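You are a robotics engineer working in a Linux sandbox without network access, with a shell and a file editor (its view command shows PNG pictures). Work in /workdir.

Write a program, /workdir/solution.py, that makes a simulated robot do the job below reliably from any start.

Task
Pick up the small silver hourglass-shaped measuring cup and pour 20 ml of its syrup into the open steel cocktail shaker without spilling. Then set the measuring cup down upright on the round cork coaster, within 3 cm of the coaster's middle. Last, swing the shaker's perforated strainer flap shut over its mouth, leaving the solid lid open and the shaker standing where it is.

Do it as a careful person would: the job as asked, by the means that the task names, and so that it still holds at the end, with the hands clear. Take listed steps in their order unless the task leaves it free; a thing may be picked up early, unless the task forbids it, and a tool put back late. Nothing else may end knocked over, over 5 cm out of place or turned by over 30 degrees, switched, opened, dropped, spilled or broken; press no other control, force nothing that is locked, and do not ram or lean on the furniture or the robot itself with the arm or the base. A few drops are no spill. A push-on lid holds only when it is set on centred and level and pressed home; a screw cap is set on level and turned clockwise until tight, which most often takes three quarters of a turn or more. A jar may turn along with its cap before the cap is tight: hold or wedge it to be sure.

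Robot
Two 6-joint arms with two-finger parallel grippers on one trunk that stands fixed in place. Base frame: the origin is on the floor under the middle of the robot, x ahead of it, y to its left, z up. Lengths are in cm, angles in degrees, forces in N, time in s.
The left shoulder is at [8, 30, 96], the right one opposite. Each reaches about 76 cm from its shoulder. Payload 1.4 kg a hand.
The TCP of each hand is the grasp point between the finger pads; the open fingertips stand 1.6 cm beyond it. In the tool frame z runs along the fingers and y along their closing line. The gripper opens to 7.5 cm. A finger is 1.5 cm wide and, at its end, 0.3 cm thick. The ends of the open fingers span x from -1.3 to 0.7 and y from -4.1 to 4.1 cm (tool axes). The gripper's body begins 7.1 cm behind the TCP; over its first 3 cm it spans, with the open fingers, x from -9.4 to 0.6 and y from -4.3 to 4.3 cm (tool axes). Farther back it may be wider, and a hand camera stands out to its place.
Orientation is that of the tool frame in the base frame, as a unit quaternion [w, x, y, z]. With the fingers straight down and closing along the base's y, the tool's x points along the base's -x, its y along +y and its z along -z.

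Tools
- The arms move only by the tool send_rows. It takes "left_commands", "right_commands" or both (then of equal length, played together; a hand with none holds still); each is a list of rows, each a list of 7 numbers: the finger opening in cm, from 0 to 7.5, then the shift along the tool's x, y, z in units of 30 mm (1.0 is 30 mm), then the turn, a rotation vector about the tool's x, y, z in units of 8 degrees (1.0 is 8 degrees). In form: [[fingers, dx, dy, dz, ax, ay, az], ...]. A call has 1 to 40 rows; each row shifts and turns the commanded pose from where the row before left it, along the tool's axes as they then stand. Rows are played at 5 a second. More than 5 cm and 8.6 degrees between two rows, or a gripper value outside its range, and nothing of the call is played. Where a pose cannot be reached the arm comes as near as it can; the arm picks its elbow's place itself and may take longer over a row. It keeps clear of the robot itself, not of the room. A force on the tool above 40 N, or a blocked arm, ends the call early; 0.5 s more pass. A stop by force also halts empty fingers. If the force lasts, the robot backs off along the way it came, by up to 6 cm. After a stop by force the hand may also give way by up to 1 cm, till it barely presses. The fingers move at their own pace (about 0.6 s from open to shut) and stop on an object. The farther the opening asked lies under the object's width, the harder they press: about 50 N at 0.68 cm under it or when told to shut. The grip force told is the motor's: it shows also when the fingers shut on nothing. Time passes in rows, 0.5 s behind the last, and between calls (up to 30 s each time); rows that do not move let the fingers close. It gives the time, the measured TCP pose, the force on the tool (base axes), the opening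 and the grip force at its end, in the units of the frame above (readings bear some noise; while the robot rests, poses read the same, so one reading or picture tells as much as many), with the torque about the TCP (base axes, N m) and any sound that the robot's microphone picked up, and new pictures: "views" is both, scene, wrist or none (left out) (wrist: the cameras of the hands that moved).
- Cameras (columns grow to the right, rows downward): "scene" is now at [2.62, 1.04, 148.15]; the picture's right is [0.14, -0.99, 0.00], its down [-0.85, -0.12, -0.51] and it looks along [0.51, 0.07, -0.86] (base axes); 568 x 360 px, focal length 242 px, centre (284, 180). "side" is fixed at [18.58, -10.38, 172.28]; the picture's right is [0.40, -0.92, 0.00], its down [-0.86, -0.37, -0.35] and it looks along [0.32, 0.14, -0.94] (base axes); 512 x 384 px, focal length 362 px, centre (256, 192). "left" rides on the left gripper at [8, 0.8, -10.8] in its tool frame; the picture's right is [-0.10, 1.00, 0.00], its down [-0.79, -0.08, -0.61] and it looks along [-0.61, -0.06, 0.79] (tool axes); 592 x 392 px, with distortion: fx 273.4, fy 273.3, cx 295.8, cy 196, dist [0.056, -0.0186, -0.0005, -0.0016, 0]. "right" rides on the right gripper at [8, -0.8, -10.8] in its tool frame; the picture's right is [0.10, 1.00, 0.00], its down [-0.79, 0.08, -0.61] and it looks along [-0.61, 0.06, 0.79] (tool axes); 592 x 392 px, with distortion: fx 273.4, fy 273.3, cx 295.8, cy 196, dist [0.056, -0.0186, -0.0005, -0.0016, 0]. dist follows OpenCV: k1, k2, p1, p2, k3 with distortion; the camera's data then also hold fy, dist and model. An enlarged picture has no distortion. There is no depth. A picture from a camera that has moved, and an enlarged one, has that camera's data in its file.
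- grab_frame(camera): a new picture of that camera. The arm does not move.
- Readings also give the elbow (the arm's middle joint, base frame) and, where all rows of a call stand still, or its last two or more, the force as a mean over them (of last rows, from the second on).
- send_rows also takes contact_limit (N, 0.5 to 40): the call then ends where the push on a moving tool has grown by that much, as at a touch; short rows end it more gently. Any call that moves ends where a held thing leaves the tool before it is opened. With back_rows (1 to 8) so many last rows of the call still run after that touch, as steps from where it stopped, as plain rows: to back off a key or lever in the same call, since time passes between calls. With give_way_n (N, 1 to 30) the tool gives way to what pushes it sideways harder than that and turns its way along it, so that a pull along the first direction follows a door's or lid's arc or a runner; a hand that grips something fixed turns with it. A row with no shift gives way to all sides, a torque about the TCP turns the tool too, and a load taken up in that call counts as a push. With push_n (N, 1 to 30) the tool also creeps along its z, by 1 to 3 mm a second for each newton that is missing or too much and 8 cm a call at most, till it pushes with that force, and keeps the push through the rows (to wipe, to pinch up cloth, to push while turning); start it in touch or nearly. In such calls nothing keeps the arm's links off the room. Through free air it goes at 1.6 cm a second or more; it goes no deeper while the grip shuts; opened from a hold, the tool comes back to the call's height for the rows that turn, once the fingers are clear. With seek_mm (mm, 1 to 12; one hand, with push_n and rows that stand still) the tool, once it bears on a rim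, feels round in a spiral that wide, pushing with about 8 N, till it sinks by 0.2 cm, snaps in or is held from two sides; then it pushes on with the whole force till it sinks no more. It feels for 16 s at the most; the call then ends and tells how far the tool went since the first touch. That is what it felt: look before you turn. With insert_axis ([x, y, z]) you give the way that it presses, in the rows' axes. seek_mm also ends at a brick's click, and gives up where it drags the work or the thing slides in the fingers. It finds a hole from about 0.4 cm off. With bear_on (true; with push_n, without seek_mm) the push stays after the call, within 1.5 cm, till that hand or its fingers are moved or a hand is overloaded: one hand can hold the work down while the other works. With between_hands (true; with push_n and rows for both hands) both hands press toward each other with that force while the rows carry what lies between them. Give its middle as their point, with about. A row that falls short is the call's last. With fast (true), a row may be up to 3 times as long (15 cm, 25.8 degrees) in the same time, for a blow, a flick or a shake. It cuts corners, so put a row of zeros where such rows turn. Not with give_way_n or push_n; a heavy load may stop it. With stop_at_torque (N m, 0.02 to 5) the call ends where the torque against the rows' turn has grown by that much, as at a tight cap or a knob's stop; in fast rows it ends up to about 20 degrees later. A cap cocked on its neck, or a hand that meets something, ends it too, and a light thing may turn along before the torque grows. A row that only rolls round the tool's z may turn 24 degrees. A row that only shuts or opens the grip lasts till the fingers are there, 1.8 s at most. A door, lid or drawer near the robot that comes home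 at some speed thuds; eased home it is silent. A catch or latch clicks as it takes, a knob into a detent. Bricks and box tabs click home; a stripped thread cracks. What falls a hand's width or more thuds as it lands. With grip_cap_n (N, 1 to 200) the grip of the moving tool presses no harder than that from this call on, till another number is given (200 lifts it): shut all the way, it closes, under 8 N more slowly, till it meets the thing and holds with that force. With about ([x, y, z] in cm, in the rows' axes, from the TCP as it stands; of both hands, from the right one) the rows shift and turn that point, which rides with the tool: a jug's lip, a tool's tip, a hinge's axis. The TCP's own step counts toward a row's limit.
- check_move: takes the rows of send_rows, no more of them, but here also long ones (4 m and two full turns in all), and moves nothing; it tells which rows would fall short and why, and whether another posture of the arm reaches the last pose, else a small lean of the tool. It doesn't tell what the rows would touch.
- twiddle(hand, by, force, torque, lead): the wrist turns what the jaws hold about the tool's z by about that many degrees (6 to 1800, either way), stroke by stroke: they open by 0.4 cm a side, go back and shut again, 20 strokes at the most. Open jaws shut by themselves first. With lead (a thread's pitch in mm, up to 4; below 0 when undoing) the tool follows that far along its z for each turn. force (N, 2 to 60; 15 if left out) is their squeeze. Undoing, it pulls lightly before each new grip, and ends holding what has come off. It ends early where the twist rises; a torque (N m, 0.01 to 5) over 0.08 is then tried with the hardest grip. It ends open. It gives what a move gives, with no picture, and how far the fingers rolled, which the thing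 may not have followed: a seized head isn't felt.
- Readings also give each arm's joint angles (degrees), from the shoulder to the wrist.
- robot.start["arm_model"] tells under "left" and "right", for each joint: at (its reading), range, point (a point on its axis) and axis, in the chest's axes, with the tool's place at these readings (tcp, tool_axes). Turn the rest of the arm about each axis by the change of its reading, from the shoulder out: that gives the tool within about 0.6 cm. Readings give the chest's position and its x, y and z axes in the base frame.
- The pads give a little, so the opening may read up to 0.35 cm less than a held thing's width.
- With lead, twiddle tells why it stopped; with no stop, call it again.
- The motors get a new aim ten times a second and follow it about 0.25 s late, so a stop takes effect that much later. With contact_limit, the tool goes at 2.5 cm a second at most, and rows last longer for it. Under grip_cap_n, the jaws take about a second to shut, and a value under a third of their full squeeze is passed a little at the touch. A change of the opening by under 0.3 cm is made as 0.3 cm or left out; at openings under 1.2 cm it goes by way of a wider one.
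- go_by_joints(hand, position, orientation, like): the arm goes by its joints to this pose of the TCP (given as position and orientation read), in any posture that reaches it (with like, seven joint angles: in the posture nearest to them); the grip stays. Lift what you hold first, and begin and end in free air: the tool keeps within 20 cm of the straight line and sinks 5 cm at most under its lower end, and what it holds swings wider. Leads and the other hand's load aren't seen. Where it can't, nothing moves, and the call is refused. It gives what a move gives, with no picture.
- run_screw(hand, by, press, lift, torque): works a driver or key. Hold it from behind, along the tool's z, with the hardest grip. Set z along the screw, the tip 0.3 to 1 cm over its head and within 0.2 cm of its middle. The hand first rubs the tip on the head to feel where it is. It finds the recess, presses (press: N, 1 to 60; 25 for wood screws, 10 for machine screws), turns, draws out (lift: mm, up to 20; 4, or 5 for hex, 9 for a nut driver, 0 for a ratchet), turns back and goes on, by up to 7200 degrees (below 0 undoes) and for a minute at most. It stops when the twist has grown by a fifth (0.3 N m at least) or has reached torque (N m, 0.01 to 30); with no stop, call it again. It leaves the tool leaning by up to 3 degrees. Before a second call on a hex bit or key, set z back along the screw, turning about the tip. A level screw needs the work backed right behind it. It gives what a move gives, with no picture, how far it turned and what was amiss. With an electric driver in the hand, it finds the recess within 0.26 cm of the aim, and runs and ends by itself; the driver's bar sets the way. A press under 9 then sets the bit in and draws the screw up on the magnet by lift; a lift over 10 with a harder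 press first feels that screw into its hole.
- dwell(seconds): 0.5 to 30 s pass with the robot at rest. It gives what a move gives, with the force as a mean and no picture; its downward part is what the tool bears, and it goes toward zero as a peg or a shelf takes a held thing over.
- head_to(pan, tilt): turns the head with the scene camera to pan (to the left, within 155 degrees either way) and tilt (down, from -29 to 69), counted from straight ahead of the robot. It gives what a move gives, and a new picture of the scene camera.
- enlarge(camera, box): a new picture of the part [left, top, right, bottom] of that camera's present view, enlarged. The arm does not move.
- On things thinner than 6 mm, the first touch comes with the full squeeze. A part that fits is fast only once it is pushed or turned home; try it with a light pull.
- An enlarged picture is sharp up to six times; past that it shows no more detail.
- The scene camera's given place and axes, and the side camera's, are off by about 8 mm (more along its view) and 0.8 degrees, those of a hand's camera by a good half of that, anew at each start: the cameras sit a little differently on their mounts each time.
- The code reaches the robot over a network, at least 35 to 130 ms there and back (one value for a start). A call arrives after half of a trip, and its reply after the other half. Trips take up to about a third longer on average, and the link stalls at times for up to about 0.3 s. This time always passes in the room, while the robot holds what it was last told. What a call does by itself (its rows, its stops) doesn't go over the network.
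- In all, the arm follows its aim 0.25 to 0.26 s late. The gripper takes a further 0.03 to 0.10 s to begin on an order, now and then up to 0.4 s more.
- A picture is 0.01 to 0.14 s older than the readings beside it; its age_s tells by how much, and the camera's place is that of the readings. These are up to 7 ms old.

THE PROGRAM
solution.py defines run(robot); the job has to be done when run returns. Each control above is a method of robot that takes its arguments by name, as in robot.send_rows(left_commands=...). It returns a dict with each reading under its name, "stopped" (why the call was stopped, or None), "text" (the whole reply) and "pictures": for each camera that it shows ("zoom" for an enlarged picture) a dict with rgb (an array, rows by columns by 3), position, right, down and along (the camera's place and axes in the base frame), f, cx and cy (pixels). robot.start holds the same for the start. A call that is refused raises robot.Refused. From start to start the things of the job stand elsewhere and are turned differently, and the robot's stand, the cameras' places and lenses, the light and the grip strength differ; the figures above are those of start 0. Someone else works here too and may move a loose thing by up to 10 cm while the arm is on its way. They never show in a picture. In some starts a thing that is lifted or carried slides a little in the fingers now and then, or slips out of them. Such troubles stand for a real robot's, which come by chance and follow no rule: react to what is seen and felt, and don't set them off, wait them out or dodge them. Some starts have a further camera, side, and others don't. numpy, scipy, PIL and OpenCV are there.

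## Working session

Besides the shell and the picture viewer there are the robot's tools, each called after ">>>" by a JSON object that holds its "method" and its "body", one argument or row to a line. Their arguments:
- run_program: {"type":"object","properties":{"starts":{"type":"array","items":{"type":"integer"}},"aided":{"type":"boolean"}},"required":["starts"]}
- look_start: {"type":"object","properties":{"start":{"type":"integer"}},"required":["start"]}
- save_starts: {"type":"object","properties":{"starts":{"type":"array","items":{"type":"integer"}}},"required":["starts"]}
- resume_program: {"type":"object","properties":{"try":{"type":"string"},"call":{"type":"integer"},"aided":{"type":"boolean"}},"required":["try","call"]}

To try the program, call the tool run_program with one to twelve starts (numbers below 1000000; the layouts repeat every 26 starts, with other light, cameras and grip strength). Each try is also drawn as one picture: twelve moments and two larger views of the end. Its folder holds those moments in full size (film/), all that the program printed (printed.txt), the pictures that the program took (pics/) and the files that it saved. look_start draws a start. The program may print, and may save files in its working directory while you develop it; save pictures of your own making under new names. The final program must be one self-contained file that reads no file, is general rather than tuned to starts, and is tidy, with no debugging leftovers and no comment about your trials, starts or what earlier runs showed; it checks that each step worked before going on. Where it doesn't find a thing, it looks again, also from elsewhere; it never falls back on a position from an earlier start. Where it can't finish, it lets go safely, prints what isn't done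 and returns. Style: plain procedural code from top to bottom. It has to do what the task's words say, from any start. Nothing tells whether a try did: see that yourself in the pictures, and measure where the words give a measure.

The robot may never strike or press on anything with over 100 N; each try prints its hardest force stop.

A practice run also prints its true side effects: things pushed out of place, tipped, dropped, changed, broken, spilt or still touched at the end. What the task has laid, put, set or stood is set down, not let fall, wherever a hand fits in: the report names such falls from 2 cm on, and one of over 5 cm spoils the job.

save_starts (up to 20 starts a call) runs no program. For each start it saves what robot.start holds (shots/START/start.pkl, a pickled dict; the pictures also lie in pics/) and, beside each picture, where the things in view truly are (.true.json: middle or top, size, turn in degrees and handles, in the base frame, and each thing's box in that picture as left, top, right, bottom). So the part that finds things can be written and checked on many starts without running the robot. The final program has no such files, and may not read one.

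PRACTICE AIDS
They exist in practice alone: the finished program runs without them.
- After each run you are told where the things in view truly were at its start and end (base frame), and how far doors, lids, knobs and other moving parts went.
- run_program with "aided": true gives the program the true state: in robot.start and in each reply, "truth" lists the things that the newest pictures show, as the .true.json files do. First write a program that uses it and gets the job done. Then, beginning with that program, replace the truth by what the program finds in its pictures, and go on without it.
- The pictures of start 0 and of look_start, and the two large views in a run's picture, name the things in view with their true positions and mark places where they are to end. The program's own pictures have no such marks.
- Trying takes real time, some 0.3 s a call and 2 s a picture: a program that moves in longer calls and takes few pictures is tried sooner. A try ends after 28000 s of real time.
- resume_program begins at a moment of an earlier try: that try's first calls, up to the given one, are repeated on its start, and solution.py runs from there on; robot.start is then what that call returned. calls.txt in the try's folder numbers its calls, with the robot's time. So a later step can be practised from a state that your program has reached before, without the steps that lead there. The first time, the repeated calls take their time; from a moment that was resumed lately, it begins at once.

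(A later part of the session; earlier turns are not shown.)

```bash
cd /workdir; cat parts/00_head.py parts/10_geometry.py parts/20_vision.py parts/30_arm.py
```

```text
"""Pour 20 ml from the measuring cup into the shaker, set the cup on the coaster, shut the strainer flap.

Lengths are in cm and angles in degrees. Poses are pairs (position, axes).
"""
from functools import partial

import cv2
import numpy as np
from scipy.ndimage import grey_erosion, map_coordinates, minimum_filter
from scipy.spatial.transform import Rotation

FORWARD, LEFT, UP = np.eye(3)
ORIGIN = np.zeros(3), np.eye(3)
SIDE = {"left": 1, "right": -1}
OTHER = {"left": "right", "right": "left"}
DOSE = 20.0

# The measuring cup: outer radius over height.
CUP_Z = [0.0, 3.35, 3.55, 8.8]
CUP_R = [1.86, 0.885, 0.885, 2.17]
CUP_HEIGHT = CUP_Z[-1]
# Two ways to hold it: the TCP in the cup's frame, the fingers' pitch and their opening on it. By the rim it can be taken
# anywhere. Round the waist it can't slide out, but the hand's camera then has to hang past the worktop's edge.
RIM = (0.4, 0.0, 5.9), 30.0, 4.05
WAIST = (0.2, 0.0, 2.5), 20.0, 2.65
GRIP_FORCE = 25
LOST_WIDTH = 1.2
# The hand's way from a standing cup, as (back, up); the yaws that it may have there; the heights at which it may carry.
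STAND_OFF = (0, 2.5), (4.5, 3.0), (9.0, 5.0)
YAWS = np.arange(-120, 121, 10)
LIFTS = np.arange(2.2, 28, 5)
CARRY_STEPS = np.array(list(np.ndindex(3, 3, 3, 3))) - 1
CARRY_EFFORT = 0.15 * np.linalg.norm(CARRY_STEPS * [1, 1, 1, 0.5], axis=1)
# The syrup in ml at levels in the cup, and how much of it the cup keeps at tilts.
LEVELS = [3.7, 4.5, 5.0, 5.5, 6.0, 6.5, 7.0, 7.5, 8.0, 8.5]
VOLUMES = [0.0, 2.3, 4.2, 6.6, 9.5, 12.9, 16.8, 21.4, 26.6, 32.5]
KEPT = [0.0, 1.2, 5.0, 9.7, 16.8]
KEPT_TILTS = [84, 76, 69, 60, 45]
POUR_TILTS = np.array([0.0, 18, 30, 42, 54, 66, 78])

# The shaker. Azimuths count from the strainer's hinge.
SHAKER_RADIUS = 3.4
SHAKER_HEIGHT = 15.8
HINGE_RADIUS = 4.2
HANDLE_AZIMUTH = 50.0
LID_AZIMUTH = 100.0
FLAP_OPEN = 102.0
# A flap's radius, its disc's and its tab's offset from the hinge, the tab's half width and where it begins.
STRAINER_SHAPE = 3.14, -0.24, 0.18, 0.8, 8.0
LID_SHAPE = 3.45, 0.17, 0.45, 1.03, 7.6
# The handle's blocks: outer radius, half width, lower and upper end.
HANDLE_BLOCKS = (6.55, 2.0, -SHAKER_HEIGHT, -6.05), (6.05, 1.65, -6.05, -1.1)
# Where a fingertip may push the strainer: the distance from the hinge, the offset along it, and a cost for the risk of missing.
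PUSH_SPOTS = np.array([(4.2, 0, 0), (5.8, 0, 0.02), (4.4, -1.6, 0.03), (4.4, 1.6, 0.03), (7.2, 0, 0.08),
                       (8.3, 0, 0.15), (8.6, -0.35, 0.3), (8.6, 0.35, 0.3)])

COASTER_RADIUS = 5.0
COASTER_HEIGHT = 0.6
TOP_HALF = (27.0, 23.0)
TOP_HEIGHT = 72.0
# For each thing: its origin's height over the top, the height and radius of a ball round it, and the least quality of a fit
# from afar and from close by.
THINGS = {"shaker": (SHAKER_HEIGHT, -3.0, 14.5, 0.4, 0.27), "cup": (0.0, 4.4, 7.0, 0.5, 0.42),
          "coaster": (COASTER_HEIGHT, 0.0, 7.5, 0.55, 0.5), "glass": (0.0, 3.0, 6.5, 0.5, 0.5)}

# The arms.
UPPER_ARM = 26.4
FOREARM = 25.23
LINK = 7.38
WRIST_TO_TCP = np.array([4.34, 0.0, 16.7])
ARM_RADIUS = 4.5
FINGER_EDGES = [
    (0.84, -3.97, 0.78, 0.82, -4.37, -1.37), (0.85, -4.44, -1.67, 0.86, -6.0, -5.42),
    (0.93, -5.88, -6.37, 0.91, -4.28, -6.35), (0.75, -3.66, 0.27, 0.84, -3.99, -5.72),
    (-1.99, -3.87, 0.23, -5.23, -3.93, -4.24), (0.56, -6.01, -6.41, -1.24, -6.02, -6.4),
    (0.11, -2.99, -7.17, 0.1, -0.29, -7.15), (0.85, 3.95, 0.78, 0.81, 4.38, -1.37),
    (0.83, 4.47, -1.65, 0.8, 6.04, -5.4), (0.81, 0.78, -6.51, 0.81, 4.07, -6.49),
    (0.77, 3.64, 0.27, 0.84, 3.99, -5.72), (-2.19, 3.83, 0.12, -4.31, 3.91, -2.86)]


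class Trouble(Exception):
    """A step has not worked."""


# ---------------------------------------------------------------- geometry


def unit(v):
    return v / np.linalg.norm(v, axis=-1, keepdims=True)


def heading(azimuth):
    a = np.radians(azimuth)
    return np.array([np.cos(a), np.sin(a), 0.0])


def azimuth_of(v):
    return np.degrees(np.arctan2(v[1], v[0]))


def wrap(angle):
    return (angle + 180) % 360 - 180


def turn(vector):
    """Rotation matrix of a rotation vector in degrees."""
    return cv2.Rodrigues(np.radians(np.asarray(vector, float)))[0]


def turn_between(R0, R1):
    """Rotation vector in degrees from R0 to R1, in R0's axes."""
    return Rotation.from_matrix(R0.T @ R1).as_rotvec(degrees=True)


def tool_axes(yaw, pitch, roll=0.0):
    """Tool frame whose fingers point to an azimuth and down by a pitch."""
    return turn(yaw * UP) @ turn([0, 90 + pitch, 0]) @ turn(roll * UP)


def angle_between(a, b):
    return np.degrees(np.arccos(np.clip(unit(a) @ unit(b), -1, 1)))


def leaning_to(axis):
    """Smallest rotation that takes the vertical to this axis."""
    v = np.cross(UP, axis)
    return turn(v / max(np.linalg.norm(v), 1e-9) * angle_between(UP, axis))


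def compose(a, b):
    """Poses are pairs (position, axes); b is given in a's frame."""
    return a[0] + a[1] @ b[0], a[1] @ b[1]


def inverse(a):
    return -a[1].T @ a[0], a[1].T


def placed(pose, points):
    return pose[0] + points @ pose[1].T


def shifted(pose, by):
    return pose[0] + by, pose[1]


def between(a, b, step, angle):
    """Evenly spaced poses after a, up to and including b."""
    w = turn_between(a[1], b[1])
    n = int(max(1, np.ceil(np.linalg.norm(b[0] - a[0]) / step), np.ceil(np.linalg.norm(w) / angle)))
    return [(a[0] + (b[0] - a[0]) * k / n, a[1] @ turn(w * k / n)) for k in range(1, n + 1)]


def grid(*axes):
    return np.stack(np.meshgrid(*axes, indexing="ij"), -1).reshape(-1, len(axes))


def span(half, step):
    return np.arange(-int(half / step), int(half / step) + 1) * step


# ---------------------------------------------------------------- fitting outlines to pictures


def project(pic, X):
    d = np.asarray(X) - pic["position"]
    depth = np.maximum(d @ pic["along"], 1e-3)
    x, y = d @ pic["right"] / depth, d @ pic["down"] / depth
    if "dist" in pic:
        r2 = np.minimum(x * x + y * y, 2.5)
        k = 1 + pic["dist"][0] * r2 + pic["dist"][1] * r2 * r2
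        x, y = x * k, y * k
    return np.stack([pic["cx"] + pic["f"] * x, pic["cy"] + pic["f"] * y], -1)


def ray_of(pic, pixel):
    """Lines of sight through pixels of a picture without distortion."""
    xy = (np.asarray(pixel, float) - [pic["cx"], pic["cy"]]) / pic["f"]
    return unit(pic["along"] + xy @ np.array([pic["right"], pic["down"]]))


def size_of(pic):
    return np.array(pic["rgb"].shape[1::-1])


def in_view(pic, X, border=3):
    u = project(pic, X)
    inside = (u >= border).all(-1) & (u < size_of(pic) - border).all(-1)
    return inside & (sample(pic["mask"], u) == 0) if "mask" in pic else inside


def moved_camera(pic, pose):
    out = dict(pic, position=pose[0] + pose[1] @ pic["position"])
    out.update({k: pose[1] @ pic[k] for k in ("right", "down", "along")})
    return out


def sample(image, u):
    return map_coordinates(image, [u[..., 1], u[..., 0]], order=1, mode="nearest")


def gradient(pic):
    """Brightness gradient in units of the picture's own grain."""
    if "gradient" not in pic:
        g = cv2.GaussianBlur(np.sqrt(pic["rgb"].astype(np.float32).mean(2) + 6), (0, 0), 0.9)
        gx, gy = cv2.Sobel(g, cv2.CV_32F, 1, 0) / 8, cv2.Sobel(g, cv2.CV_32F, 0, 1) / 8
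        grain = max(np.median(np.hypot(gx, gy)), 0.02)
        pic["gradient"] = [a * (1 - pic.get("mask", 0)) / grain for a in (gx, gy)]
    return pic["gradient"]


def edge_field(pic, spread):
    """Direction of the edges round each pixel, as a vector at twice their angle."""
    if ("field", spread) not in pic:
        gx, gy = gradient(pic)
        power = gx * gx + gy * gy + 25
        c, s = (cv2.GaussianBlur(a / power, (0, 0), spread) for a in (gx * gx - gy * gy, 2 * gx * gy))
        field = np.stack([c, s], -1) / (np.hypot(c, s) + 0.6 / spread ** 0.5)[..., None]
        pic["field", spread] = np.pad(field, ((1, 1), (1, 1), (0, 0)))
    return pic["field", spread]


def edge_normals(pic, P, T):
    t = unit(project(pic, P + 0.01 * T) - project(pic, P) + 1e-12)
    return np.stack([-t[:, 1], t[:, 0]], -1)


def agreement(pic, P, T, versions, spread):
    """How well the outline, points P with tangents T, lies on edges in each of some slightly moved versions."""
    n = edge_normals(pic, P, T)
    wanted = np.stack([n[:, 0] ** 2 - n[:, 1] ** 2, 2 * n[:, 0] * n[:, 1]], -1).astype(np.float32)
    u = np.clip(np.rint(project(pic, versions)) + 1, 0, size_of(pic) + 1).astype(int)
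    return np.einsum("hpk,pk->h", edge_field(pic, spread)[u[..., 1], u[..., 0]], wanted) / len(P)


def edge_scores(pic, P, T, shifts, spread):
    """How well an outline lies on edges after each of the shifts."""
    parts = np.array_split(shifts, len(shifts) // 2000 + 1)
    return np.concatenate([agreement(pic, P + shifts.mean(0), T, P + part[:, None], spread) for part in parts])


def best_few(scores, places, apart, count):
    scores, picks = scores.copy(), []
    while len(picks) < count and np.isfinite(scores.max()):
        picks.append(scores.argmax())
        scores[np.linalg.norm(places - places[picks[-1]], axis=1) < apart] = -np.inf
    return picks


def outline_at(pic, outline, pose):
    """The parts of an outline that show in the picture with the thing at this pose."""
    p, R = pose
    P, T = outline((pic["position"] - p) @ R)
    return P @ R.T + p, T @ R.T


def pixel_shares(pic, P):
    """Weights that let points which crowd in the picture count as one."""
    _, cell, count = np.unique(project(pic, P) // 4 @ [1, 1e5], return_inverse=True, return_counts=True)
    return 1 / count[cell]


def refine(pic, outline, pose, slack, reaches=(6, 4, 3, 2, 2)):
    """Pull an outline onto the edges near it. Slack is how far it may turn about x, y and z.

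    Gives the pose and the share of the outline that lies on edges.
    """
    gx, gy = gradient(pic)
    stiffness = 1 / np.maximum(np.r_[1.0, 1.0, 1.0, slack], 1e-3) ** 2
    total, quality = np.zeros(6), 0.0
    for reach in reaches:
        P, T = outline_at(pic, outline, pose)
        seen, share = in_view(pic, P), pixel_shares(pic, P)
        if seen.sum() < 25:
            return pose, 0.0
        P, T = P[seen], T[seen]
        u, n, middle = project(pic, P), edge_normals(pic, P, T), P.mean(0)
        steps = span(reach, 0.25)
        sx, sy = (sample(g, u[:, None] + n[:, None] * steps[:, None]) for g in (gx, gy))
        edge = np.maximum(np.abs(sx * n[:, :1] + sy * n[:, 1:]) - np.abs(sx * n[:, 1:] - sy * n[:, :1]), 0)
        peak = np.pad(edge[:, 1:-1] * ((edge[:, 1:-1] >= edge[:, :-2]) & (edge[:, 1:-1] > edge[:, 2:])), ((0, 0), (1, 1)))
        pick = (peak / (peak + 4) * np.exp(-0.85 * (steps / reach) ** 2)).argmax(1)
        offset, strength = steps[pick], peak[np.arange(len(P)), pick] ** 2
        weight = strength / (strength + 9)
        motions = list(np.eye(3)) + [np.radians(np.cross(a, P - middle)) for a in np.eye(3)]
        J = np.stack([((project(pic, P + 1e-3 * m) - u) * n).sum(1) * 1e3 for m in motions], 1)
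        x = np.zeros(6)
        for _ in range(5):
            w = 0.15 * weight / (1 + ((offset - J @ x) / (0.35 * reach)) ** 2) ** 2
            x = np.linalg.solve(J.T @ (J * w[:, None]) + np.diag(stiffness), J.T @ (w * offset) - stiffness * total)
        total += x
        pose = middle + x[:3] + turn(x[3:]) @ (pose[0] - middle), turn(x[3:]) @ pose[1]
        quality = share[seen] @ (weight * (np.abs(offset - J @ x) < 1.2)) / max(share[seen].sum(), 0.45 * share.sum())
    return pose, quality


def best_fit(fits):
    return max(fits, key=lambda fit: fit[1])


def locate(pic, outline, pose, across, deep, slack, turns=((0, 0, 0),), tries=6):
    """Search for an outline round a pose: across and along the line of sight, and turned in the given ways."""
    guesses, scores, places = [], [], []
    middle = outline_at(pic, outline, pose)[0].mean(0)
    distance = np.linalg.norm(middle - pic["position"])
    pixel, ray = distance / pic["f"], (middle - pic["position"]) / distance
    side = unit(np.cross(pic["down"], ray))
    for k, w in enumerate(turns):
        turned = middle + turn(w) @ (pose[0] - middle), turn(w) @ pose[1]
        P, T = outline_at(pic, outline, turned)
        zoom_per_cm = P.std(0).max() * 1.7 / distance
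        G = grid(span(across, 3 * pixel), span(across, 3 * pixel), span(deep, 3.5 * pixel / zoom_per_cm))
        shifts = G @ np.array([side, np.cross(ray, side), ray])
        score = edge_scores(pic, P[::2], T[::2], shifts, 2.5)
        for i in best_few(score, G * [1, 1, zoom_per_cm], 7 * pixel, tries):
            guesses.append(shifted(turned, shifts[i]))
            scores.append(score[i])
    pose, quality = best_fit(refine(pic, outline, guesses[i], slack) for i in np.argsort(scores)[::-1][:tries])
    return best_fit([(pose, quality), refine(pic, outline, pose, slack, (5, 3, 2, 2))])


# ---------------------------------------------------------------- outlines of the things


def ring(centre, radius, step, a=FORWARD, b=LEFT, start=0, end=360):
    count = max(4, int(np.radians(end - start) * radius / step))
    t = np.radians(start + (end - start) * (np.arange(count)[:, None] + 0.5) / count)
    return centre + radius * (np.cos(t) * a + np.sin(t) * b), np.cos(t) * b - np.sin(t) * a


def line(a, b, step):
    a, b = np.array(a, float), np.array(b, float)
    count = max(2, int(np.linalg.norm(b - a) / step))
    return a + (np.arange(count)[:, None] + 0.5) / count * (b - a), np.tile(unit(b - a), (count, 1))


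def polygon(corners, step):
    return [line(corners[i - 1], corners[i], step) for i in range(len(corners))]


def cone_sides(z0, r0, z1, r1, eye, step):
    cosine = (r0 + (r1 - r0) / (z1 - z0) * (eye[2] - z0)) / max(np.hypot(eye[0], eye[1]), 1e-6)
    if abs(cosine) >= 1:
        return []
    sides = [heading(azimuth_of(eye) + s * np.degrees(np.arccos(cosine))) for s in (-1, 1)]
    return [line(r0 * d + z0 * UP, r1 * d + z1 * UP, step) for d in sides]


def joined(parts):
    return tuple(np.vstack(x) for x in zip(*parts))


def unhidden(parts, eye, solid, depth):
    P, T = joined(parts)
    clear = ~solid(P[:, None] + unit(eye - P)[:, None] * np.arange(0.15, depth, 0.2)[:, None]).any(1)
    return P[clear], T[clear]


def cup_outline(eye):
    """The cup's frame has its origin in the middle of the foot."""
    parts = [ring(z * UP, r, step) for z, r, step in zip(CUP_Z, CUP_R, (0.1, 0.2, 0.2, 0.1))]
    parts += cone_sides(CUP_Z[0], CUP_R[0], CUP_Z[1], CUP_R[1], eye, 0.2)
    parts += cone_sides(CUP_Z[2], CUP_R[2], CUP_Z[3], CUP_R[3], eye, 0.2)
    return unhidden(parts, eye, inside_cup, 9)


def inside_cup(Q):
    return np.hypot(Q[..., 0], Q[..., 1]) < np.interp(Q[..., 2], CUP_Z, CUP_R, left=-1, right=-1) - 0.01


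def flap_frame(azimuth, opening):
    """Hinge point, direction to the tab, outer normal and hinge axis of a flap, from the shaker's mouth."""
    out, a = heading(azimuth), np.radians(opening)
    return HINGE_RADIUS * out, np.sin(a) * UP - np.cos(a) * out, np.cos(a) * UP + np.sin(a) * out, heading(azimuth + 90)


def flap_parts(azimuth, opening):
    """The outlines of a flap's disc and of its tab."""
    radius, lift, tab_lift, tab_half, tab_start = LID_SHAPE if azimuth else STRAINER_SHAPE
    hinge, up, normal, axis = flap_frame(azimuth, opening)
    corners = (tab_start, -1), (tab_start, 1), (9.4, 1), (9.4, -1)
    tab = polygon([hinge + tab_lift * normal + u * up + s * tab_half * axis for u, s in corners], 0.3)
    return [ring(hinge + HINGE_RADIUS * up + lift * normal, radius, 0.3, up, axis), joined(tab)]


def inside_shaker(Q, opening):
    z, radial, lateral = Q[..., 2], Q @ heading(HANDLE_AZIMUTH), np.abs(Q @ heading(HANDLE_AZIMUTH + 90))
    inside = (Q[..., 0] ** 2 + Q[..., 1] ** 2 < 3.3 ** 2) & (z < -0.3)
    for far, half, _, high in HANDLE_BLOCKS:
        inside |= (radial > 3.5) & (radial < far - 0.03) & (lateral < half - 0.03) & (z < high - 0.03)
    for azimuth, angle, (radius, lift, *_) in (0, opening, STRAINER_SHAPE), (LID_AZIMUTH, FLAP_OPEN, LID_SHAPE):
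        hinge, up, normal, _ = flap_frame(azimuth, angle)
        d = Q - (hinge + HINGE_RADIUS * up + lift * normal)
        inside |= (np.abs(d @ normal) < 0.11) & (np.einsum("...k,...k->...", d, d) < (radius - 0.3) ** 2)
    return inside


def shaker_outline(eye, opening=FLAP_OPEN):
    """The shaker's frame has its origin in the middle of the mouth and x toward the strainer's hinge."""
    parts = [ring(0.05 * UP, 3.36, 0.3), ring(-15.1 * UP, 3.3, 0.35), ring(-SHAKER_HEIGHT * UP, 3.3, 0.8)]
    parts += cone_sides(-15, 3.35, -0.3, 3.35, eye, 0.4) + flap_parts(0, opening) + flap_parts(LID_AZIMUTH, FLAP_OPEN)
    parts += [line(3.35 * heading(a) - 13.45 * UP, 3.35 * heading(a) - 2.35 * UP, 0.4) for a in (175.3, 226.6)]
    parts += [ring(z * UP, 3.35, 0.4, start=175.3, end=226.6) for z in (-13.45, -2.35)]
    out, side = heading(HANDLE_AZIMUTH), heading(HANDLE_AZIMUTH + 90)
    for far, half, low, high in HANDLE_BLOCKS:
        corners = np.array([r * out + s * half * side for r, s in ((3.45, -1), (far, -1), (far, 1), (3.45, 1))])
        parts += polygon(corners + high * UP, 0.5) + [line(c + low * UP, c + high * UP, 0.5) for c in corners]
    return unhidden(parts, eye, lambda Q: inside_shaker(Q, opening), 16)


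def tin_outline(eye):
    """What shows of the shaker whichever way it is turned."""
    return joined([ring(0.05 * UP, 3.36, 0.4), ring(-SHAKER_HEIGHT * UP, 3.3, 0.4, start=azimuth_of(eye) - 90, end=azimuth_of(eye) + 90)]
                  + cone_sides(-15, 3.35, -0.3, 3.35, eye, 0.6))


def coaster_outline(eye):
    return ring(0 * UP, COASTER_RADIUS, 0.25)


def glass_outline(eye):
    return joined([ring(6 * UP, 2.45, 0.25), ring(0 * UP, 1.75, 0.6)] + cone_sides(0, 1.75, 6, 2.45, eye, 0.5))


def top_outline(eye):
    """The worktop and the cabinet beside it. The frame is in the top's middle, with x toward the wall."""
    x, y = TOP_HALF
    parts = polygon([(x, y, 0), (-x, y, 0), (-x, -y, 0), (x, -y, 0)], 1.0)
    return joined(parts + [line((-18, -32.6, 14), (26, -32.6, 14), 1.5)])


def finger_outline(hand):
    """The edges of the open fingers that the hand's camera sees, in the tool frame."""
    P, T = joined([line(e[:3], e[3:], 0.15) for e in FINGER_EDGES])
    mirror = [1, SIDE[hand], 1]
    return lambda eye: (P * mirror, T * mirror)


def outline_of(scene, name):
    return {"cup": cup_outline, "coaster": coaster_outline, "glass": glass_outline, "top": top_outline,
            "shaker": lambda eye: shaker_outline(eye, scene["opening"])}[name]


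# ---------------------------------------------------------------- reading the syrup's level and the strainer's angle


def peak_of(values, places):
    k = values.argmax()
    weights = np.maximum(values - values[k] / 2, 0) * (np.abs(np.arange(len(values)) - k) < 7)
    return weights @ places / max(weights.sum(), 1e-9), values[k]


def syrup_level(pic, cup, highest):
    """The height in the cup at which its far inner wall turns dark, and the strength of that edge."""
    eye = placed(inverse(cup), pic["position"])
    z = np.arange(highest, 3.6, -0.02)
    around = np.array([heading(azimuth_of(-eye) + a) for a in span(50, 2)])
    wall = (np.interp(z, CUP_Z, CUP_R) - 0.06)[:, None, None] * around + z[:, None, None] * UP
    shade = sample(np.log(pic["rgb"].mean(2) + 10), project(pic, placed(cup, wall)))
    return peak_of(np.median(shade[:-8] - shade[8:], 1), z[4:-4])


def strainer_angle(pic, shaker):
    """The angle at which the strainer's disc and tab lie best on edges, and how well they do."""
    eye, angles, scores = placed(inverse(shaker), pic["position"]), np.arange(-2, 107, 1.0), []
    shifts = grid(span(0.1, 0.1), span(0.1, 0.1), [0.0])
    for angle in angles:
        score = 0
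        for part in flap_parts(0, angle):
            P, T = unhidden([part], eye, lambda Q: inside_shaker(Q, angle), 16)
            if len(P):
                share = len(P) / max(len(P), 0.6 * len(part[0]))
                score = score + share * edge_scores(pic, placed(shaker, P), T @ shaker[1].T, shifts, 1.2) / 2
        scores.append(np.max(score))
    return max(angles[np.argmax(scores)], 0), max(scores)


# ---------------------------------------------------------------- moving


def read_pose(reply, hand):
    w, x, y, z = reply[hand + "_orientation"]
    return np.array(reply[hand + "_position"], float), Rotation.from_quat([x, y, z, w]).as_matrix()


def new_arm(robot, hand):
    """What is known of an arm. Its camera's true seat is taken from where the fingers show."""
    pose = read_pose(robot.start, hand)
    view = moved_camera(robot.start["pictures"][hand], inverse(pose))
    seat, quality = locate(dict(view), finger_outline(hand), ORIGIN, 1.6, 3.0, [0.3] * 3)
    return {"hand": hand, "aim": pose, "read": pose, "pose": pose, "lead": ORIGIN, "joint_errors": np.zeros(6),
            "opening": 7.5, "width": 7.5, "cup": None, "way_back": [],
            "view": view, "seat": inverse(seat) if quality > 0.45 else ORIGIN}


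def joint_motions(hand, pose):
    """How the tool shifts and turns at a pose, for one degree of each joint."""
    wrist, knuckle, *_, elbow = posture(hand, pose[0][None], pose[1][None])[1][0]
    out, z = unit((wrist - shoulder_of(hand)) * [1, 1, 0]), pose[1][:, 2]
    left = np.cross(UP, out)
    axes = np.array([UP, left, left, left, unit(np.cross(left, z)), z])
    points = np.array([shoulder_of(hand), shoulder_of(hand) + 2 * out, elbow, knuckle, wrist, wrist])
    return np.vstack([np.radians(np.cross(axes, pose[0] - points)).T, axes.T])


def true_pose(arm, reading):
    error = joint_motions(arm["hand"], reading) @ arm["joint_errors"]
    return reading[0] + error[:3], turn(error[3:]) @ reading[1]


def reading_for(arm, pose):
    """What the arm reads when its tool is truly at a pose."""
    reading = pose
    for _ in range(3):
        error = joint_motions(arm["hand"], reading) @ arm["joint_errors"]
        reading = pose[0] - error[:3], turn(-error[3:]) @ pose[1]
    return reading


def rows_along(start, poses, opening):
    rows = []
    for pose in poses:
        shift, twist = (pose[0] - start[0]) @ start[1], turn_between(start[1], pose[1])
        rows.append([float(v) for v in (opening, *(shift / 3), *(twist / 8))])
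        start = pose
    return rows


def play(robot, arm, poses, **options):
    """Go through poses, one a row, and check that the arm got there."""
    hand = arm["hand"]
    for first in range(0, len(poses), 40):
        aim = poses[first:first + 40][-1]
        readings = [reading_for(arm, pose) for pose in poses[first:first + 40]]
        rows = rows_along(reading_for(arm, arm["aim"]), readings, arm["opening"])
        reply = robot.send_rows(**{hand + "_commands": rows}, **options)
        arm.update(aim=aim, read=read_pose(reply, hand), width=reply[hand + "_gripper_width"])
        arm["pose"] = true_pose(arm, arm["read"])
        LOG("rows", hand, len(rows), reply, arm)
        if reply["stopped"] or "out of reach" in reply["text"]:
            arm["aim"], arm["lead"] = arm["pose"], ORIGIN
        if reply["stopped"] or np.linalg.norm(arm["pose"][0] - aim[0]) > 4.5 or np.linalg.norm(turn_between(arm["pose"][1], aim[1])) > 9:
            raise Trouble(f"the {hand} arm didn't get through: {reply['stopped'] or 'it fell short'}")


def move(robot, arm, waypoints, step=2.0, angle=6.0, rest=1):
    """Go on straight lines through waypoints, with a gentle start and stop. The aim leads as last trimmed."""
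    poses = [arm["aim"]]
    for p, R in waypoints:
        poses += between(poses[-1], (p + arm["lead"][0], arm["lead"][1] @ R), step / 4, angle / 4)
    marks, last = [0], len(poses) - 1
    while marks[-1] < last:
        marks.append(marks[-1] + min(4, len(marks), (last - marks[-1] + 2) // 2, last - marks[-1]))
    play(robot, arm, [poses[k] for k in marks[1:]] + poses[-1:] * rest)


def trim(robot, arm, goal, within=0.25, angle=1.0):
    """Let the aim lead by as much as the soft joints leave the hand short of its goal."""
    for _ in range(4):
        miss, twist = goal[0] - arm["pose"][0], goal[1] @ turn_between(arm["pose"][1], goal[1])
        if np.linalg.norm(miss) < within and np.linalg.norm(twist) < angle:
            return
        lead = arm["lead"][0] + 0.8 * miss, turn_between(np.eye(3), arm["lead"][1]) + 0.8 * twist
        arm["lead"] = np.clip(lead[0], -1.8, 1.8), turn(np.clip(lead[1], -3, 3))
        move(robot, arm, [goal])


def go_to(robot, arm, goal, step=1.2, **exactness):
    move(robot, arm, [goal], step)
    trim(robot, arm, goal, **exactness)


def press_down(robot, arm, height):
    """Sink in small steps till the hand stops following; that should be with the TCP near this height."""
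    heights = [arm["pose"][0][2]]
    while heights[-1] > height - 2.0:
        play(robot, arm, [shifted(arm["aim"], -0.3 * UP)] * 2)
        heights.append(arm["pose"][0][2])
        steps = 3 if heights[-1] < height + 0.7 else 6
        if len(heights) > steps and heights[-steps - 1] - heights[-1] < 0.1 * steps:
            LOG("pressed", np.array(heights) - height)
            return play(robot, arm, [shifted(arm["aim"], 0.15 * steps * UP)] * 2)
    raise Trouble("the hand found nothing to bear on")


def set_fingers(robot, arm, opening, rows=4, **options):
    if opening != arm["opening"]:
        arm["opening"] = opening
        play(robot, arm, [arm["aim"]] * rows, **options)
```

```bash
cd /workdir; cat parts/40_model.py parts/50_survey.py
```

```text
# ---------------------------------------------------------------- reach and clearance


def shoulder_of(hand):
    return np.array([6.0, 30.0 * SIDE[hand], 96.0])


def posture(hand, p, R):
    """For tool poses: the room left to the joints' limits (degrees) and points along the arm."""
    wrist = p - R @ WRIST_TO_TCP
    out = unit((wrist - shoulder_of(hand)) * [1, 1, 0])
    left = np.cross(UP, out)
    z = R[:, :, 2]
    link = np.arctan2((z * out).sum(1), z[:, 2]) % (2 * np.pi)
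    swing = np.degrees(np.arcsin(np.clip((z * left).sum(1), -1, 1)))
    roll = np.degrees(np.arctan2((R[:, :, 0] * left).sum(1), (R[:, :, 1] * left).sum(1)))
    knuckle = wrist - LINK * (np.sin(link)[:, None] * out + np.cos(link)[:, None] * UP)
    shoulder = shoulder_of(hand) + 2 * out
    far, high = ((knuckle - shoulder) * out).sum(1), (knuckle - shoulder)[:, 2]
    length = np.hypot(far, high)
    bend = np.arccos(np.clip((length ** 2 - UPPER_ARM ** 2 - FOREARM ** 2) / (2 * UPPER_ARM * FOREARM), -1, 1))
    lean = np.arctan2(far, high) - np.arctan2(FOREARM * np.sin(bend), UPPER_ARM + FOREARM * np.cos(bend))
    elbow = shoulder + UPPER_ARM * (np.sin(lean)[:, None] * out + np.cos(lean)[:, None] * UP)
    spare = np.min([7 * (UPPER_ARM + FOREARM - 0.3 - length), 150 - np.degrees(bend),
                    86 - np.abs(np.degrees(link - lean - bend)), 80 - np.abs(swing), 114 - np.abs(roll)], 0)
    joints = [wrist, knuckle] + [knuckle + (elbow - knuckle) * t for t in (0.25, 0.5, 0.75, 1.0)]
    return spare, np.stack(joints, 1)


def finger_points(width, step=1.5):
    """Points along the edges of both fingers, in the tool frame."""
    z = np.arange(1.5, -6.1, -step)
    thick = np.interp(z, [-6.0, -1.4, 1.5], [2.3, 0.62, 0.3])
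    back = np.interp(z, [-6.0, -4.2, 0.2, 1.5], [-9.0, -5.2, -2.0, -1.3])
    edges = (0.8 + 0 * z, thick), ((back + 0.8) / 2, 0.8 * thick), (back, 0.2 + 0.25 * thick)
    return np.vstack([np.stack([x, s * (width / 2 + y), z], 1) for s in (-1, 1) for x, y in edges])


def body_points():
    """Points on the hull of the gripper's body and its camera, in the tool frame."""
    body = grid([-9.4, -6.1, -2.7], [-4.3, -1.5, 1.5, 4.3], [-7.1, -10.1])
    underside = grid([0.8], np.linspace(-4.3, 4.3, 6), [-6.4, -8.3, -10.1])
    motor = grid([-7.0, -1.7], [-2.3, 2.3], [-13.0])
    stalk = [(x, 0, -12.3) for x in (1.0, 3.5, 6.0)]
    camera = grid([8.0, 10.6], [-2.0, 2.0], [-11.0, -13.8])
    return np.vstack([body, underside, motor, stalk, camera])


def cup_points(pose, heights=(0, 6.0, CUP_HEIGHT)):
    """Points on the hull of the measuring cup."""
    return placed(pose, np.vstack([ring(z * UP, np.interp(z, CUP_Z, CUP_R), 1.3)[0] for z in heights]))


def hand_points(width, cup=None):
    """The hull of a hand and of the cup that it may hold."""
    return np.vstack([finger_points(width), body_points()] + ([] if cup is None else [cup_points(cup)]))


def outside_both(a, b):
    """Distance from a solid, given the distances along two of its independent directions."""
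    return np.hypot(np.maximum(a, 0), np.maximum(b, 0)) + np.minimum(np.maximum(a, b), 0)


def outside_column(P, foot, radius, height):
    x, y, z = np.moveaxis(P - foot, -1, 0)
    return outside_both(np.hypot(x, y) - radius, np.abs(z - height / 2) - height / 2)


def outside_flap(Q, azimuth, opening, radius, dome):
    hinge, up, normal, axis = flap_frame(azimuth, opening)
    u, s, w = ((Q - hinge) @ direction for direction in (up, axis, normal))
    off_centre = np.hypot(u - HINGE_RADIUS, s)
    disc = outside_both(off_centre - radius, np.maximum(-0.3 - w, w - 0.3 - dome * np.maximum(1 - off_centre ** 2 / radius ** 2, 0)))
    tab = outside_both(outside_both(np.abs(u - 8.2) - 1.2, np.abs(s) - 1.0), np.abs(w - 0.3) - 0.2)
    return np.minimum(disc, tab)


def outside_things(P, scene, ignore):
    """Distance of points from the furniture, the wall and its switch, the robot's deck and the things.

    With the top ignored, only what reaches below it has to keep away from its edges.
    """
    u, v, z = np.moveaxis(placed(inverse(scene["top"]), P), -1, 0)
    Q, foot = placed(inverse(scene["shaker"]), P), -SHAKER_HEIGHT * UP
    off_edge = outside_both(np.abs(u) - TOP_HALF[0], np.abs(v) - TOP_HALF[1])
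    gaps = [np.where(z < 0.3, off_edge, 99) if "top" in ignore else outside_both(off_edge, z), outside_both(off_edge - 4, z + 6),
            27 - u, np.maximum(v + 22.5, 19 - u), np.maximum(v + 31, np.maximum(-27 - u, z - 15.5)),
            np.maximum(P[..., 0] - 16, P[..., 2] - 89), outside_flap(Q, LID_AZIMUTH, FLAP_OPEN, 3.5, 1.2)]
    if "tin" not in ignore:
        gaps.append(outside_column(Q, foot, SHAKER_RADIUS, SHAKER_HEIGHT))
        gaps.append(outside_column(Q, foot + 5 * heading(HANDLE_AZIMUTH), 2.1, SHAKER_HEIGHT - 0.8))
    if "strainer" not in ignore:
        gaps.append(outside_flap(Q, 0, scene["opening"], 3.2, 0))
    if "glass" in scene:
        gaps.append(outside_column(P, scene["glass"][0], 2.7, 6))
    if "cup" in scene and "cup" not in ignore:
        gaps.append(outside_column(P, scene["cup"][0], CUP_R[-1], CUP_HEIGHT))
    return np.min(gaps, 0)


def merit(hand, poses, scene, points, gaps, ignore=()):
    """For each tool pose: below 0 if it is out of reach or too close to something, up to 1 if it is comfortable.

    Gaps are the least and the wanted clearance.
    """
    p, R = (np.array(x) for x in zip(*poses))
    spare, joints = posture(hand, p, R)
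    rating = np.minimum(spare / 15, 1)
    near = np.flatnonzero(rating > -0.3)
    for part in np.array_split(near, len(near) // 500 + 1):
        P = p[part, None] + points @ R[part].transpose(0, 2, 1)
        other_hand = outside_column(P, parked(OTHER[hand])[0] - 2 * UP, 10, 32)
        gap = np.minimum(np.minimum(outside_things(P, scene, ignore), other_hand).min(1),
                         outside_things(joints[part], scene, ignore).min(1) - ARM_RADIUS)
        rating[part] = np.minimum(rating[part], (gap - gaps[0]) / (gaps[1] - gaps[0]))
    return np.where(spare / 15 > -0.3, rating, rating - 5)


def cost_of(rating):
    return np.exp(-5 * np.maximum(rating, -3))


def parked(hand):
    """Out of the head's view, with the hand's camera toward the worktop."""
    return np.array([30.0, 35.0 * SIDE[hand], 96.0]), tool_axes(-40 * SIDE[hand], 55)


# ---------------------------------------------------------------- looking


def standing(scene):
    return [name for name in THINGS if name in scene]


def ball(centre, radius):
    return centre + radius * unit(grid([-1.0, 0, 1], [-1.0, 0, 1], [-1.0, 1]))


def round_about(name, place, more=0.0):
    middle, radius = THINGS[name][1:3]
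    return ball(place + middle * UP, radius + more)


def enlarged(robot, camera, view, points):
    """An enlarged picture of the part of a camera's view that holds the points."""
    size, u = size_of(view), project(view, points)
    low, high = np.clip(u.min(0), 0, size), np.clip(u.max(0), 0, size)
    half = size / 2 * np.clip(((high - low) / size).max(), 1 / 6, 1)
    middle = np.clip((low + high) / 2, half, size - half)
    box = [int(round(v)) for v in (*(middle - half), *(middle + half))]
    return dict(robot.enlarge(camera=camera, box=box)["pictures"]["zoom"])


def turn_head(robot, direction):
    tilt = np.clip(angle_between(direction, UP) - 90, -25, 68)
    return dict(robot.head_to(pan=float(azimuth_of(direction)), tilt=float(tilt))["pictures"]["scene"])


def head_picture(robot, scene, points):
    """An enlarged picture of the head's camera, with its offset from the hands' readings allowed for."""
    pic = enlarged(robot, "scene", scene["view"], points - scene["offset"])
    return moved_camera(pic, (scene["offset"], np.eye(3)))


def hand_picture(robot, arm, points):
    """An enlarged picture of a hand's camera, with its seat allowed for."""
    seated = compose(arm["pose"], arm["seat"])
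    pic = enlarged(robot, arm["hand"], moved_camera(arm["view"], seated), points)
    return moved_camera(pic, compose(seated, inverse(arm["read"])))


def masked(pic, pose, parts):
    """A picture of a hand's camera, with the pixels marked that these parts of the hand and its load cover."""
    mask = np.zeros(pic["rgb"].shape[:2], np.uint8)
    for points in parts:
        pixels = np.clip(project(pic, placed(pose, points)), -9e3, 9e3)
        cv2.fillConvexPoly(mask, cv2.convexHull(np.int32(pixels)), 1)
    return dict(pic, mask=cv2.dilate(mask, np.ones((7, 7), np.uint8)))


def in_the_way(arm):
    """The parts of a hand and its load that show in its camera; the gripper's body comes first."""
    load = [] if arm["cup"] is None else [cup_points(arm["cup"], heights) for heights in (CUP_Z[:2], CUP_Z[2:])]
    return [body_points()[:42], *np.split(finger_points(arm["width"]), 2), *load]


def cork_patches(pic):
    """Where a coaster would lie, for each patch of cork colour; the largest first."""
    rgb = cv2.GaussianBlur(pic["rgb"].astype(np.float32), (0, 0), 1.2) + 20
    yellow = (np.minimum(rgb[..., 0], rgb[..., 1]) - rgb[..., 2]) / rgb.sum(2)
    _, _, stats, middles = cv2.connectedComponentsWithStats(np.uint8(yellow - np.median(yellow) > 0.052))
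    rays = [ray_of(pic, middles[k]) for k in np.argsort(-stats[1:, 4])[:3] + 1 if stats[k, 4] > 60]
    return [pic["position"] + ray * (TOP_HEIGHT + COASTER_HEIGHT - pic["position"][2]) / ray[2] for ray in rays if ray[2] < -0.3]


def fit_top(pic, coaster):
    """The pose of the worktop on which the coaster lies, and the quality of the fit."""
    level, guesses = coaster - COASTER_HEIGHT * UP, []
    places = grid(span(TOP_HALF[0] - 2, 1.5), span(TOP_HALF[1] - 2, 1.5), [0.0])
    for yaw in azimuth_of(coaster) + span(100, 4):
        R = turn(yaw * UP)
        P, T = outline_at(pic, top_outline, (level, R))
        scores = edge_scores(pic, P[::2], T[::2], places @ R.T, 3.5)
        guesses.append((scores.max(), (level + R @ places[scores.argmax()], R)))
    guesses.sort(key=lambda guess: -guess[0])
    return best_fit(locate(pic, top_outline, pose, 3, 2, [0.01, 0.01, 3]) for _, pose in guesses[:4])


def find_top(robot):
    """Look round for the coaster and the worktop under it, and begin the scene with that."""
    pan, tilt = robot.start["head pan, tilt"]
    for by_pan, by_tilt in (0, 0), (30, 0), (-30, 0), (0, -20), (60, -10), (-60, -10):
        view = turn_head(robot, tool_axes(pan + by_pan, tilt + by_tilt)[:, 2])
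        for place in cork_patches(view):
            top, quality = fit_top(view, place)
            if quality > 0.5:
                view = turn_head(robot, top[0] * [0.8, 0.8, 1] - view["position"])
                top, _ = locate(enlarged(robot, "scene", view, over_top(top)), top_outline, top, 2, 3, [0.01, 0.01, 3])
                offset = (TOP_HEIGHT - top[0][2]) * UP
                return {"view": view, "offset": offset, "top": shifted(top, offset), "opening": FLAP_OPEN}
    raise Trouble("the worktop with the coaster is nowhere to be seen")


def over_top(top):
    return placed(top, grid([-TOP_HALF[0], TOP_HALF[0]], [-TOP_HALF[1], TOP_HALF[1]], [0, 24]))


def likely_places(pic, scene, name):
    """Where on the worktop a thing may stand, the likeliest first. A known one has not gone far."""
    outline, top = tin_outline if name == "shaker" else outline_of(scene, name), scene["top"]
    shifts = grid(span(4.6, 0.45), span(4.6, 0.45), [0.0]) @ top[1].T
    tiles = placed(top, grid(np.arange(-22.5, 23, 9), np.arange(-18, 19, 9), [THINGS[name][0]]))
    scores = np.hstack([edge_scores(pic, *outline_at(pic, outline, (tile, np.eye(3))), shifts, 1.5) for tile in tiles])
    places = (tiles[:, None] + shifts).reshape(-1, 3)
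    if name in scene:
        scores[np.linalg.norm(places - scene[name][0], axis=1) > 15] = -np.inf
    return places[best_few(scores, places, 3, 2 if name in scene else 4)]


def fit_thing(pic, scene, name, place):
    """The pose of an upright thing near a place on the worktop, and the quality of the fit."""
    outline = outline_of(scene, name)
    if name == "shaker":
        shifts, guesses = grid(span(1.8, 0.2), span(1.8, 0.2), [0.0]), []
        for R in (turn(azimuth * UP) for azimuth in range(0, 360, 12)):
            scores = edge_scores(pic, *outline_at(pic, outline, (place, R)), shifts, 2.0)
            guesses.append((scores.max(), (place + shifts[scores.argmax()], R)))
        guesses.sort(key=lambda guess: -guess[0])
        pose, quality = best_fit(refine(pic, outline, pose, [0.01, 0.01, 8]) for _, pose in guesses[:3])
    else:
        pose, quality = locate(pic, outline, (place, np.eye(3)), 1.5, 2.5, [0.01] * 3)
    height = place[2]
    if name == "cup" and "coaster" in scene and np.linalg.norm(place - scene["coaster"][0]) < COASTER_RADIUS:
        height += COASTER_HEIGHT
    ray = outline_at(pic, outline, pose)[0].mean(0) - pic["position"]
    return shifted(pose, ray * (height - pose[0][2]) / ray[2]), quality


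def survey(take, scene, names):
    """Search the worktop for things, in pictures got by take(points). Those that don't show keep their last place.

    Gives for each thing that shows how far it is from there.
    """
    wide, found = take(over_top(scene["top"])), {}
    for name in names:
        for place in likely_places(wide, scene, name):
            pose, quality = fit_thing(take(round_about(name, place)), scene, name, place)
            LOG("survey", name, pose[0], quality)
            if quality > THINGS[name][3]:
                found[name] = np.linalg.norm(pose[0] - scene[name][0]) if name in scene else 0.0
                scene[name] = pose
                break
    return found


def look_over(robot, scene, names):
    return survey(partial(head_picture, robot, scene), scene, names)


def calibrate(robot, arm, scene):
    """Find the errors of an arm's joint readings, from how the scene lies in its camera.

    They are taken to be such that, at the start pose, they turn the tool without shifting it.
    """
    hand, tool = arm["hand"], arm["pose"]
    pic = masked(hand_picture(robot, arm, over_top(scene["top"])), tool, in_the_way(arm))
    P, T = joined([outline_at(pic, outline_of(scene, name), scene[name]) for name in ("top", *standing(scene))])
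    picks = np.unique(project(pic, P) // 6 @ [1, 1e5], return_index=True)[1]
    picks = picks[(P[picks] - pic["position"]) @ pic["along"] > 5]
    P, T = P[picks], T[picks]
    errors = np.linalg.inv(joint_motions(hand, read_pose(robot.start, hand)))[:, 3:]
    motions = joint_motions(hand, tool) @ errors
    errors, motions = errors @ np.linalg.inv(motions[3:]), motions[:3] @ np.linalg.inv(motions[3:])
    twists = grid(*[span(13, 1.5)] * 3)
    R = Rotation.from_rotvec(-twists, degrees=True).as_matrix()
    p = tool[0] - np.einsum("hij,hj->hi", R, tool[0] + twists @ motions.T)
    scores = agreement(pic, P, T, p[:, None] + P @ R.transpose(0, 2, 1), 3.5)
    pose, quality = best_fit(refine(pic, lambda eye: (P, T), (p[k], R[k]), [3] * 3, (12, 9, 6, 4, 3, 2, 2))
                             for k in best_few(scores, twists, 3.5, 8))
    twist = turn_between(pose[1], np.eye(3))
    LOG("calibrate", hand, joint_motions(hand, read_pose(robot.start, hand))[3:] @ errors @ twist, placed(inverse(pose), tool[0]) - tool[0] - motions @ twist, quality, pic, lambda eye: (P, T), pose)
    if quality > 0.3:
        aim = reading_for(arm, arm["aim"])
        arm["joint_errors"] = arm["joint_errors"] + errors @ twist
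        arm["aim"], arm["pose"] = true_pose(arm, aim), true_pose(arm, arm["read"])


def sight(robot, arm, scene, name, reach):
    """Fit a thing in the hand's camera and bring the scene into line with it. False if it doesn't show there."""
    pic = masked(hand_picture(robot, arm, round_about(name, scene[name][0], reach - 1.5)), arm["pose"], in_the_way(arm))
    LOG("prior", scene[name], reach, scene["opening"], arm["pose"])
    leans = grid(*[span(reach, 4)] * 2) @ [pic["right"], pic["along"]]
    slack = [4, 4, 3 if name == "shaker" else 0.01]
    pose, quality = locate(pic, outline_of(scene, name), scene[name], reach, reach, slack, leans, 6 + len(leans))
    by = pose[0] - scene[name][0]
    LOG("sight", name, by, quality, pic, outline_of(scene, name), pose)
    if quality < THINGS[name][4] + 0.1 * np.linalg.norm(by) / reach or np.linalg.norm(by) > 1.3 * reach:
        return False
    scene.update({key: shifted(scene[key], by) for key in ("top", *THINGS) if key in scene})
    scene[name], scene["offset"] = pose, scene["offset"] + by
    return True


def fit_held_cup(pic, tool, way, last):
    """The cup's pose in the fingers, and the quality of the fit. It lies midway between them, but may have slid and swung."""
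    def outline(eye):
        P, T = cup_outline(eye)
        free = (np.abs(P[:, 1]) < way[2] / 2) | (P[:, 2] < CUP_Z[1])
        return P[free], T[free]

    def rating(fit):
        pose, quality = fit
        moved = np.linalg.norm(placed(pose, pivot) - placed(last, pivot)) + angle_between(pose[1][:, 2], last[1][:, 2]) / 10
        return quality * len(outline_at(pic, outline, pose)[0]) ** 0.5 * (1 - 0.15 * np.tanh(moved))

    wanted, last = compose(tool, inverse(wanted_grip(way))), compose(tool, last)
    pivot, across = 2 * UP, tool[1][:, 1]
    upward = unit(np.cross(placed(wanted, CUP_Z[1] * UP) - pic["position"], across))
    shifts = grid(span(0.45, 0.06), span(0.4, 0.2), span(0.15, 0.075)) @ [upward, np.cross(across, upward), across]
    guesses = [last]
    for swing in np.arange(-6, 27, 1.5):
        R = turn(swing * across) @ wanted[1]
        pose = placed(wanted, pivot) - R @ pivot, R
        guesses.append(shifted(pose, shifts[edge_scores(pic, *outline_at(pic, outline, pose), shifts, 1.5).argmax()]))
    fit = max((refine(pic, outline, pose, [1.5] * 3, (3, 2, 2, 2)) for pose in guesses), key=rating)
    if way == RIM and fit[1] < 0.58:
        fit = best_fit([fit, locate(pic, outline, last, 3.0, 2.0, [5] * 3, span(12, 6)[:, None] * across)])
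    return fit


def check_grip(robot, arm):
    """Make sure that the cup is between the fingers, and find how it sits there."""
    if arm["width"] < LOST_WIDTH:
        raise Trouble("the cup has slipped out")
    middle = placed(arm["pose"], placed(arm["cup"], 4.4 * UP))
    pic = masked(hand_picture(robot, arm, ball(middle, 6.0)), arm["pose"], in_the_way(arm)[:1])
    LOG("prior", compose(arm["pose"], arm["cup"]), arm["pose"], arm["width"])
    fit, quality = fit_held_cup(pic, arm["pose"], arm["way"], arm["cup"])
    LOG("grip", compose(inverse(arm["pose"]), fit), quality, pic, cup_outline, fit)
    stirred, arm["held_width"] = abs(arm["width"] - arm["held_width"]) > 0.08, arm["width"]
    if quality > 0.42:
        arm["cup"] = compose(inverse(arm["pose"]), fit)
    elif stirred:
        raise Trouble("the cup has shifted in the fingers and doesn't show")
```

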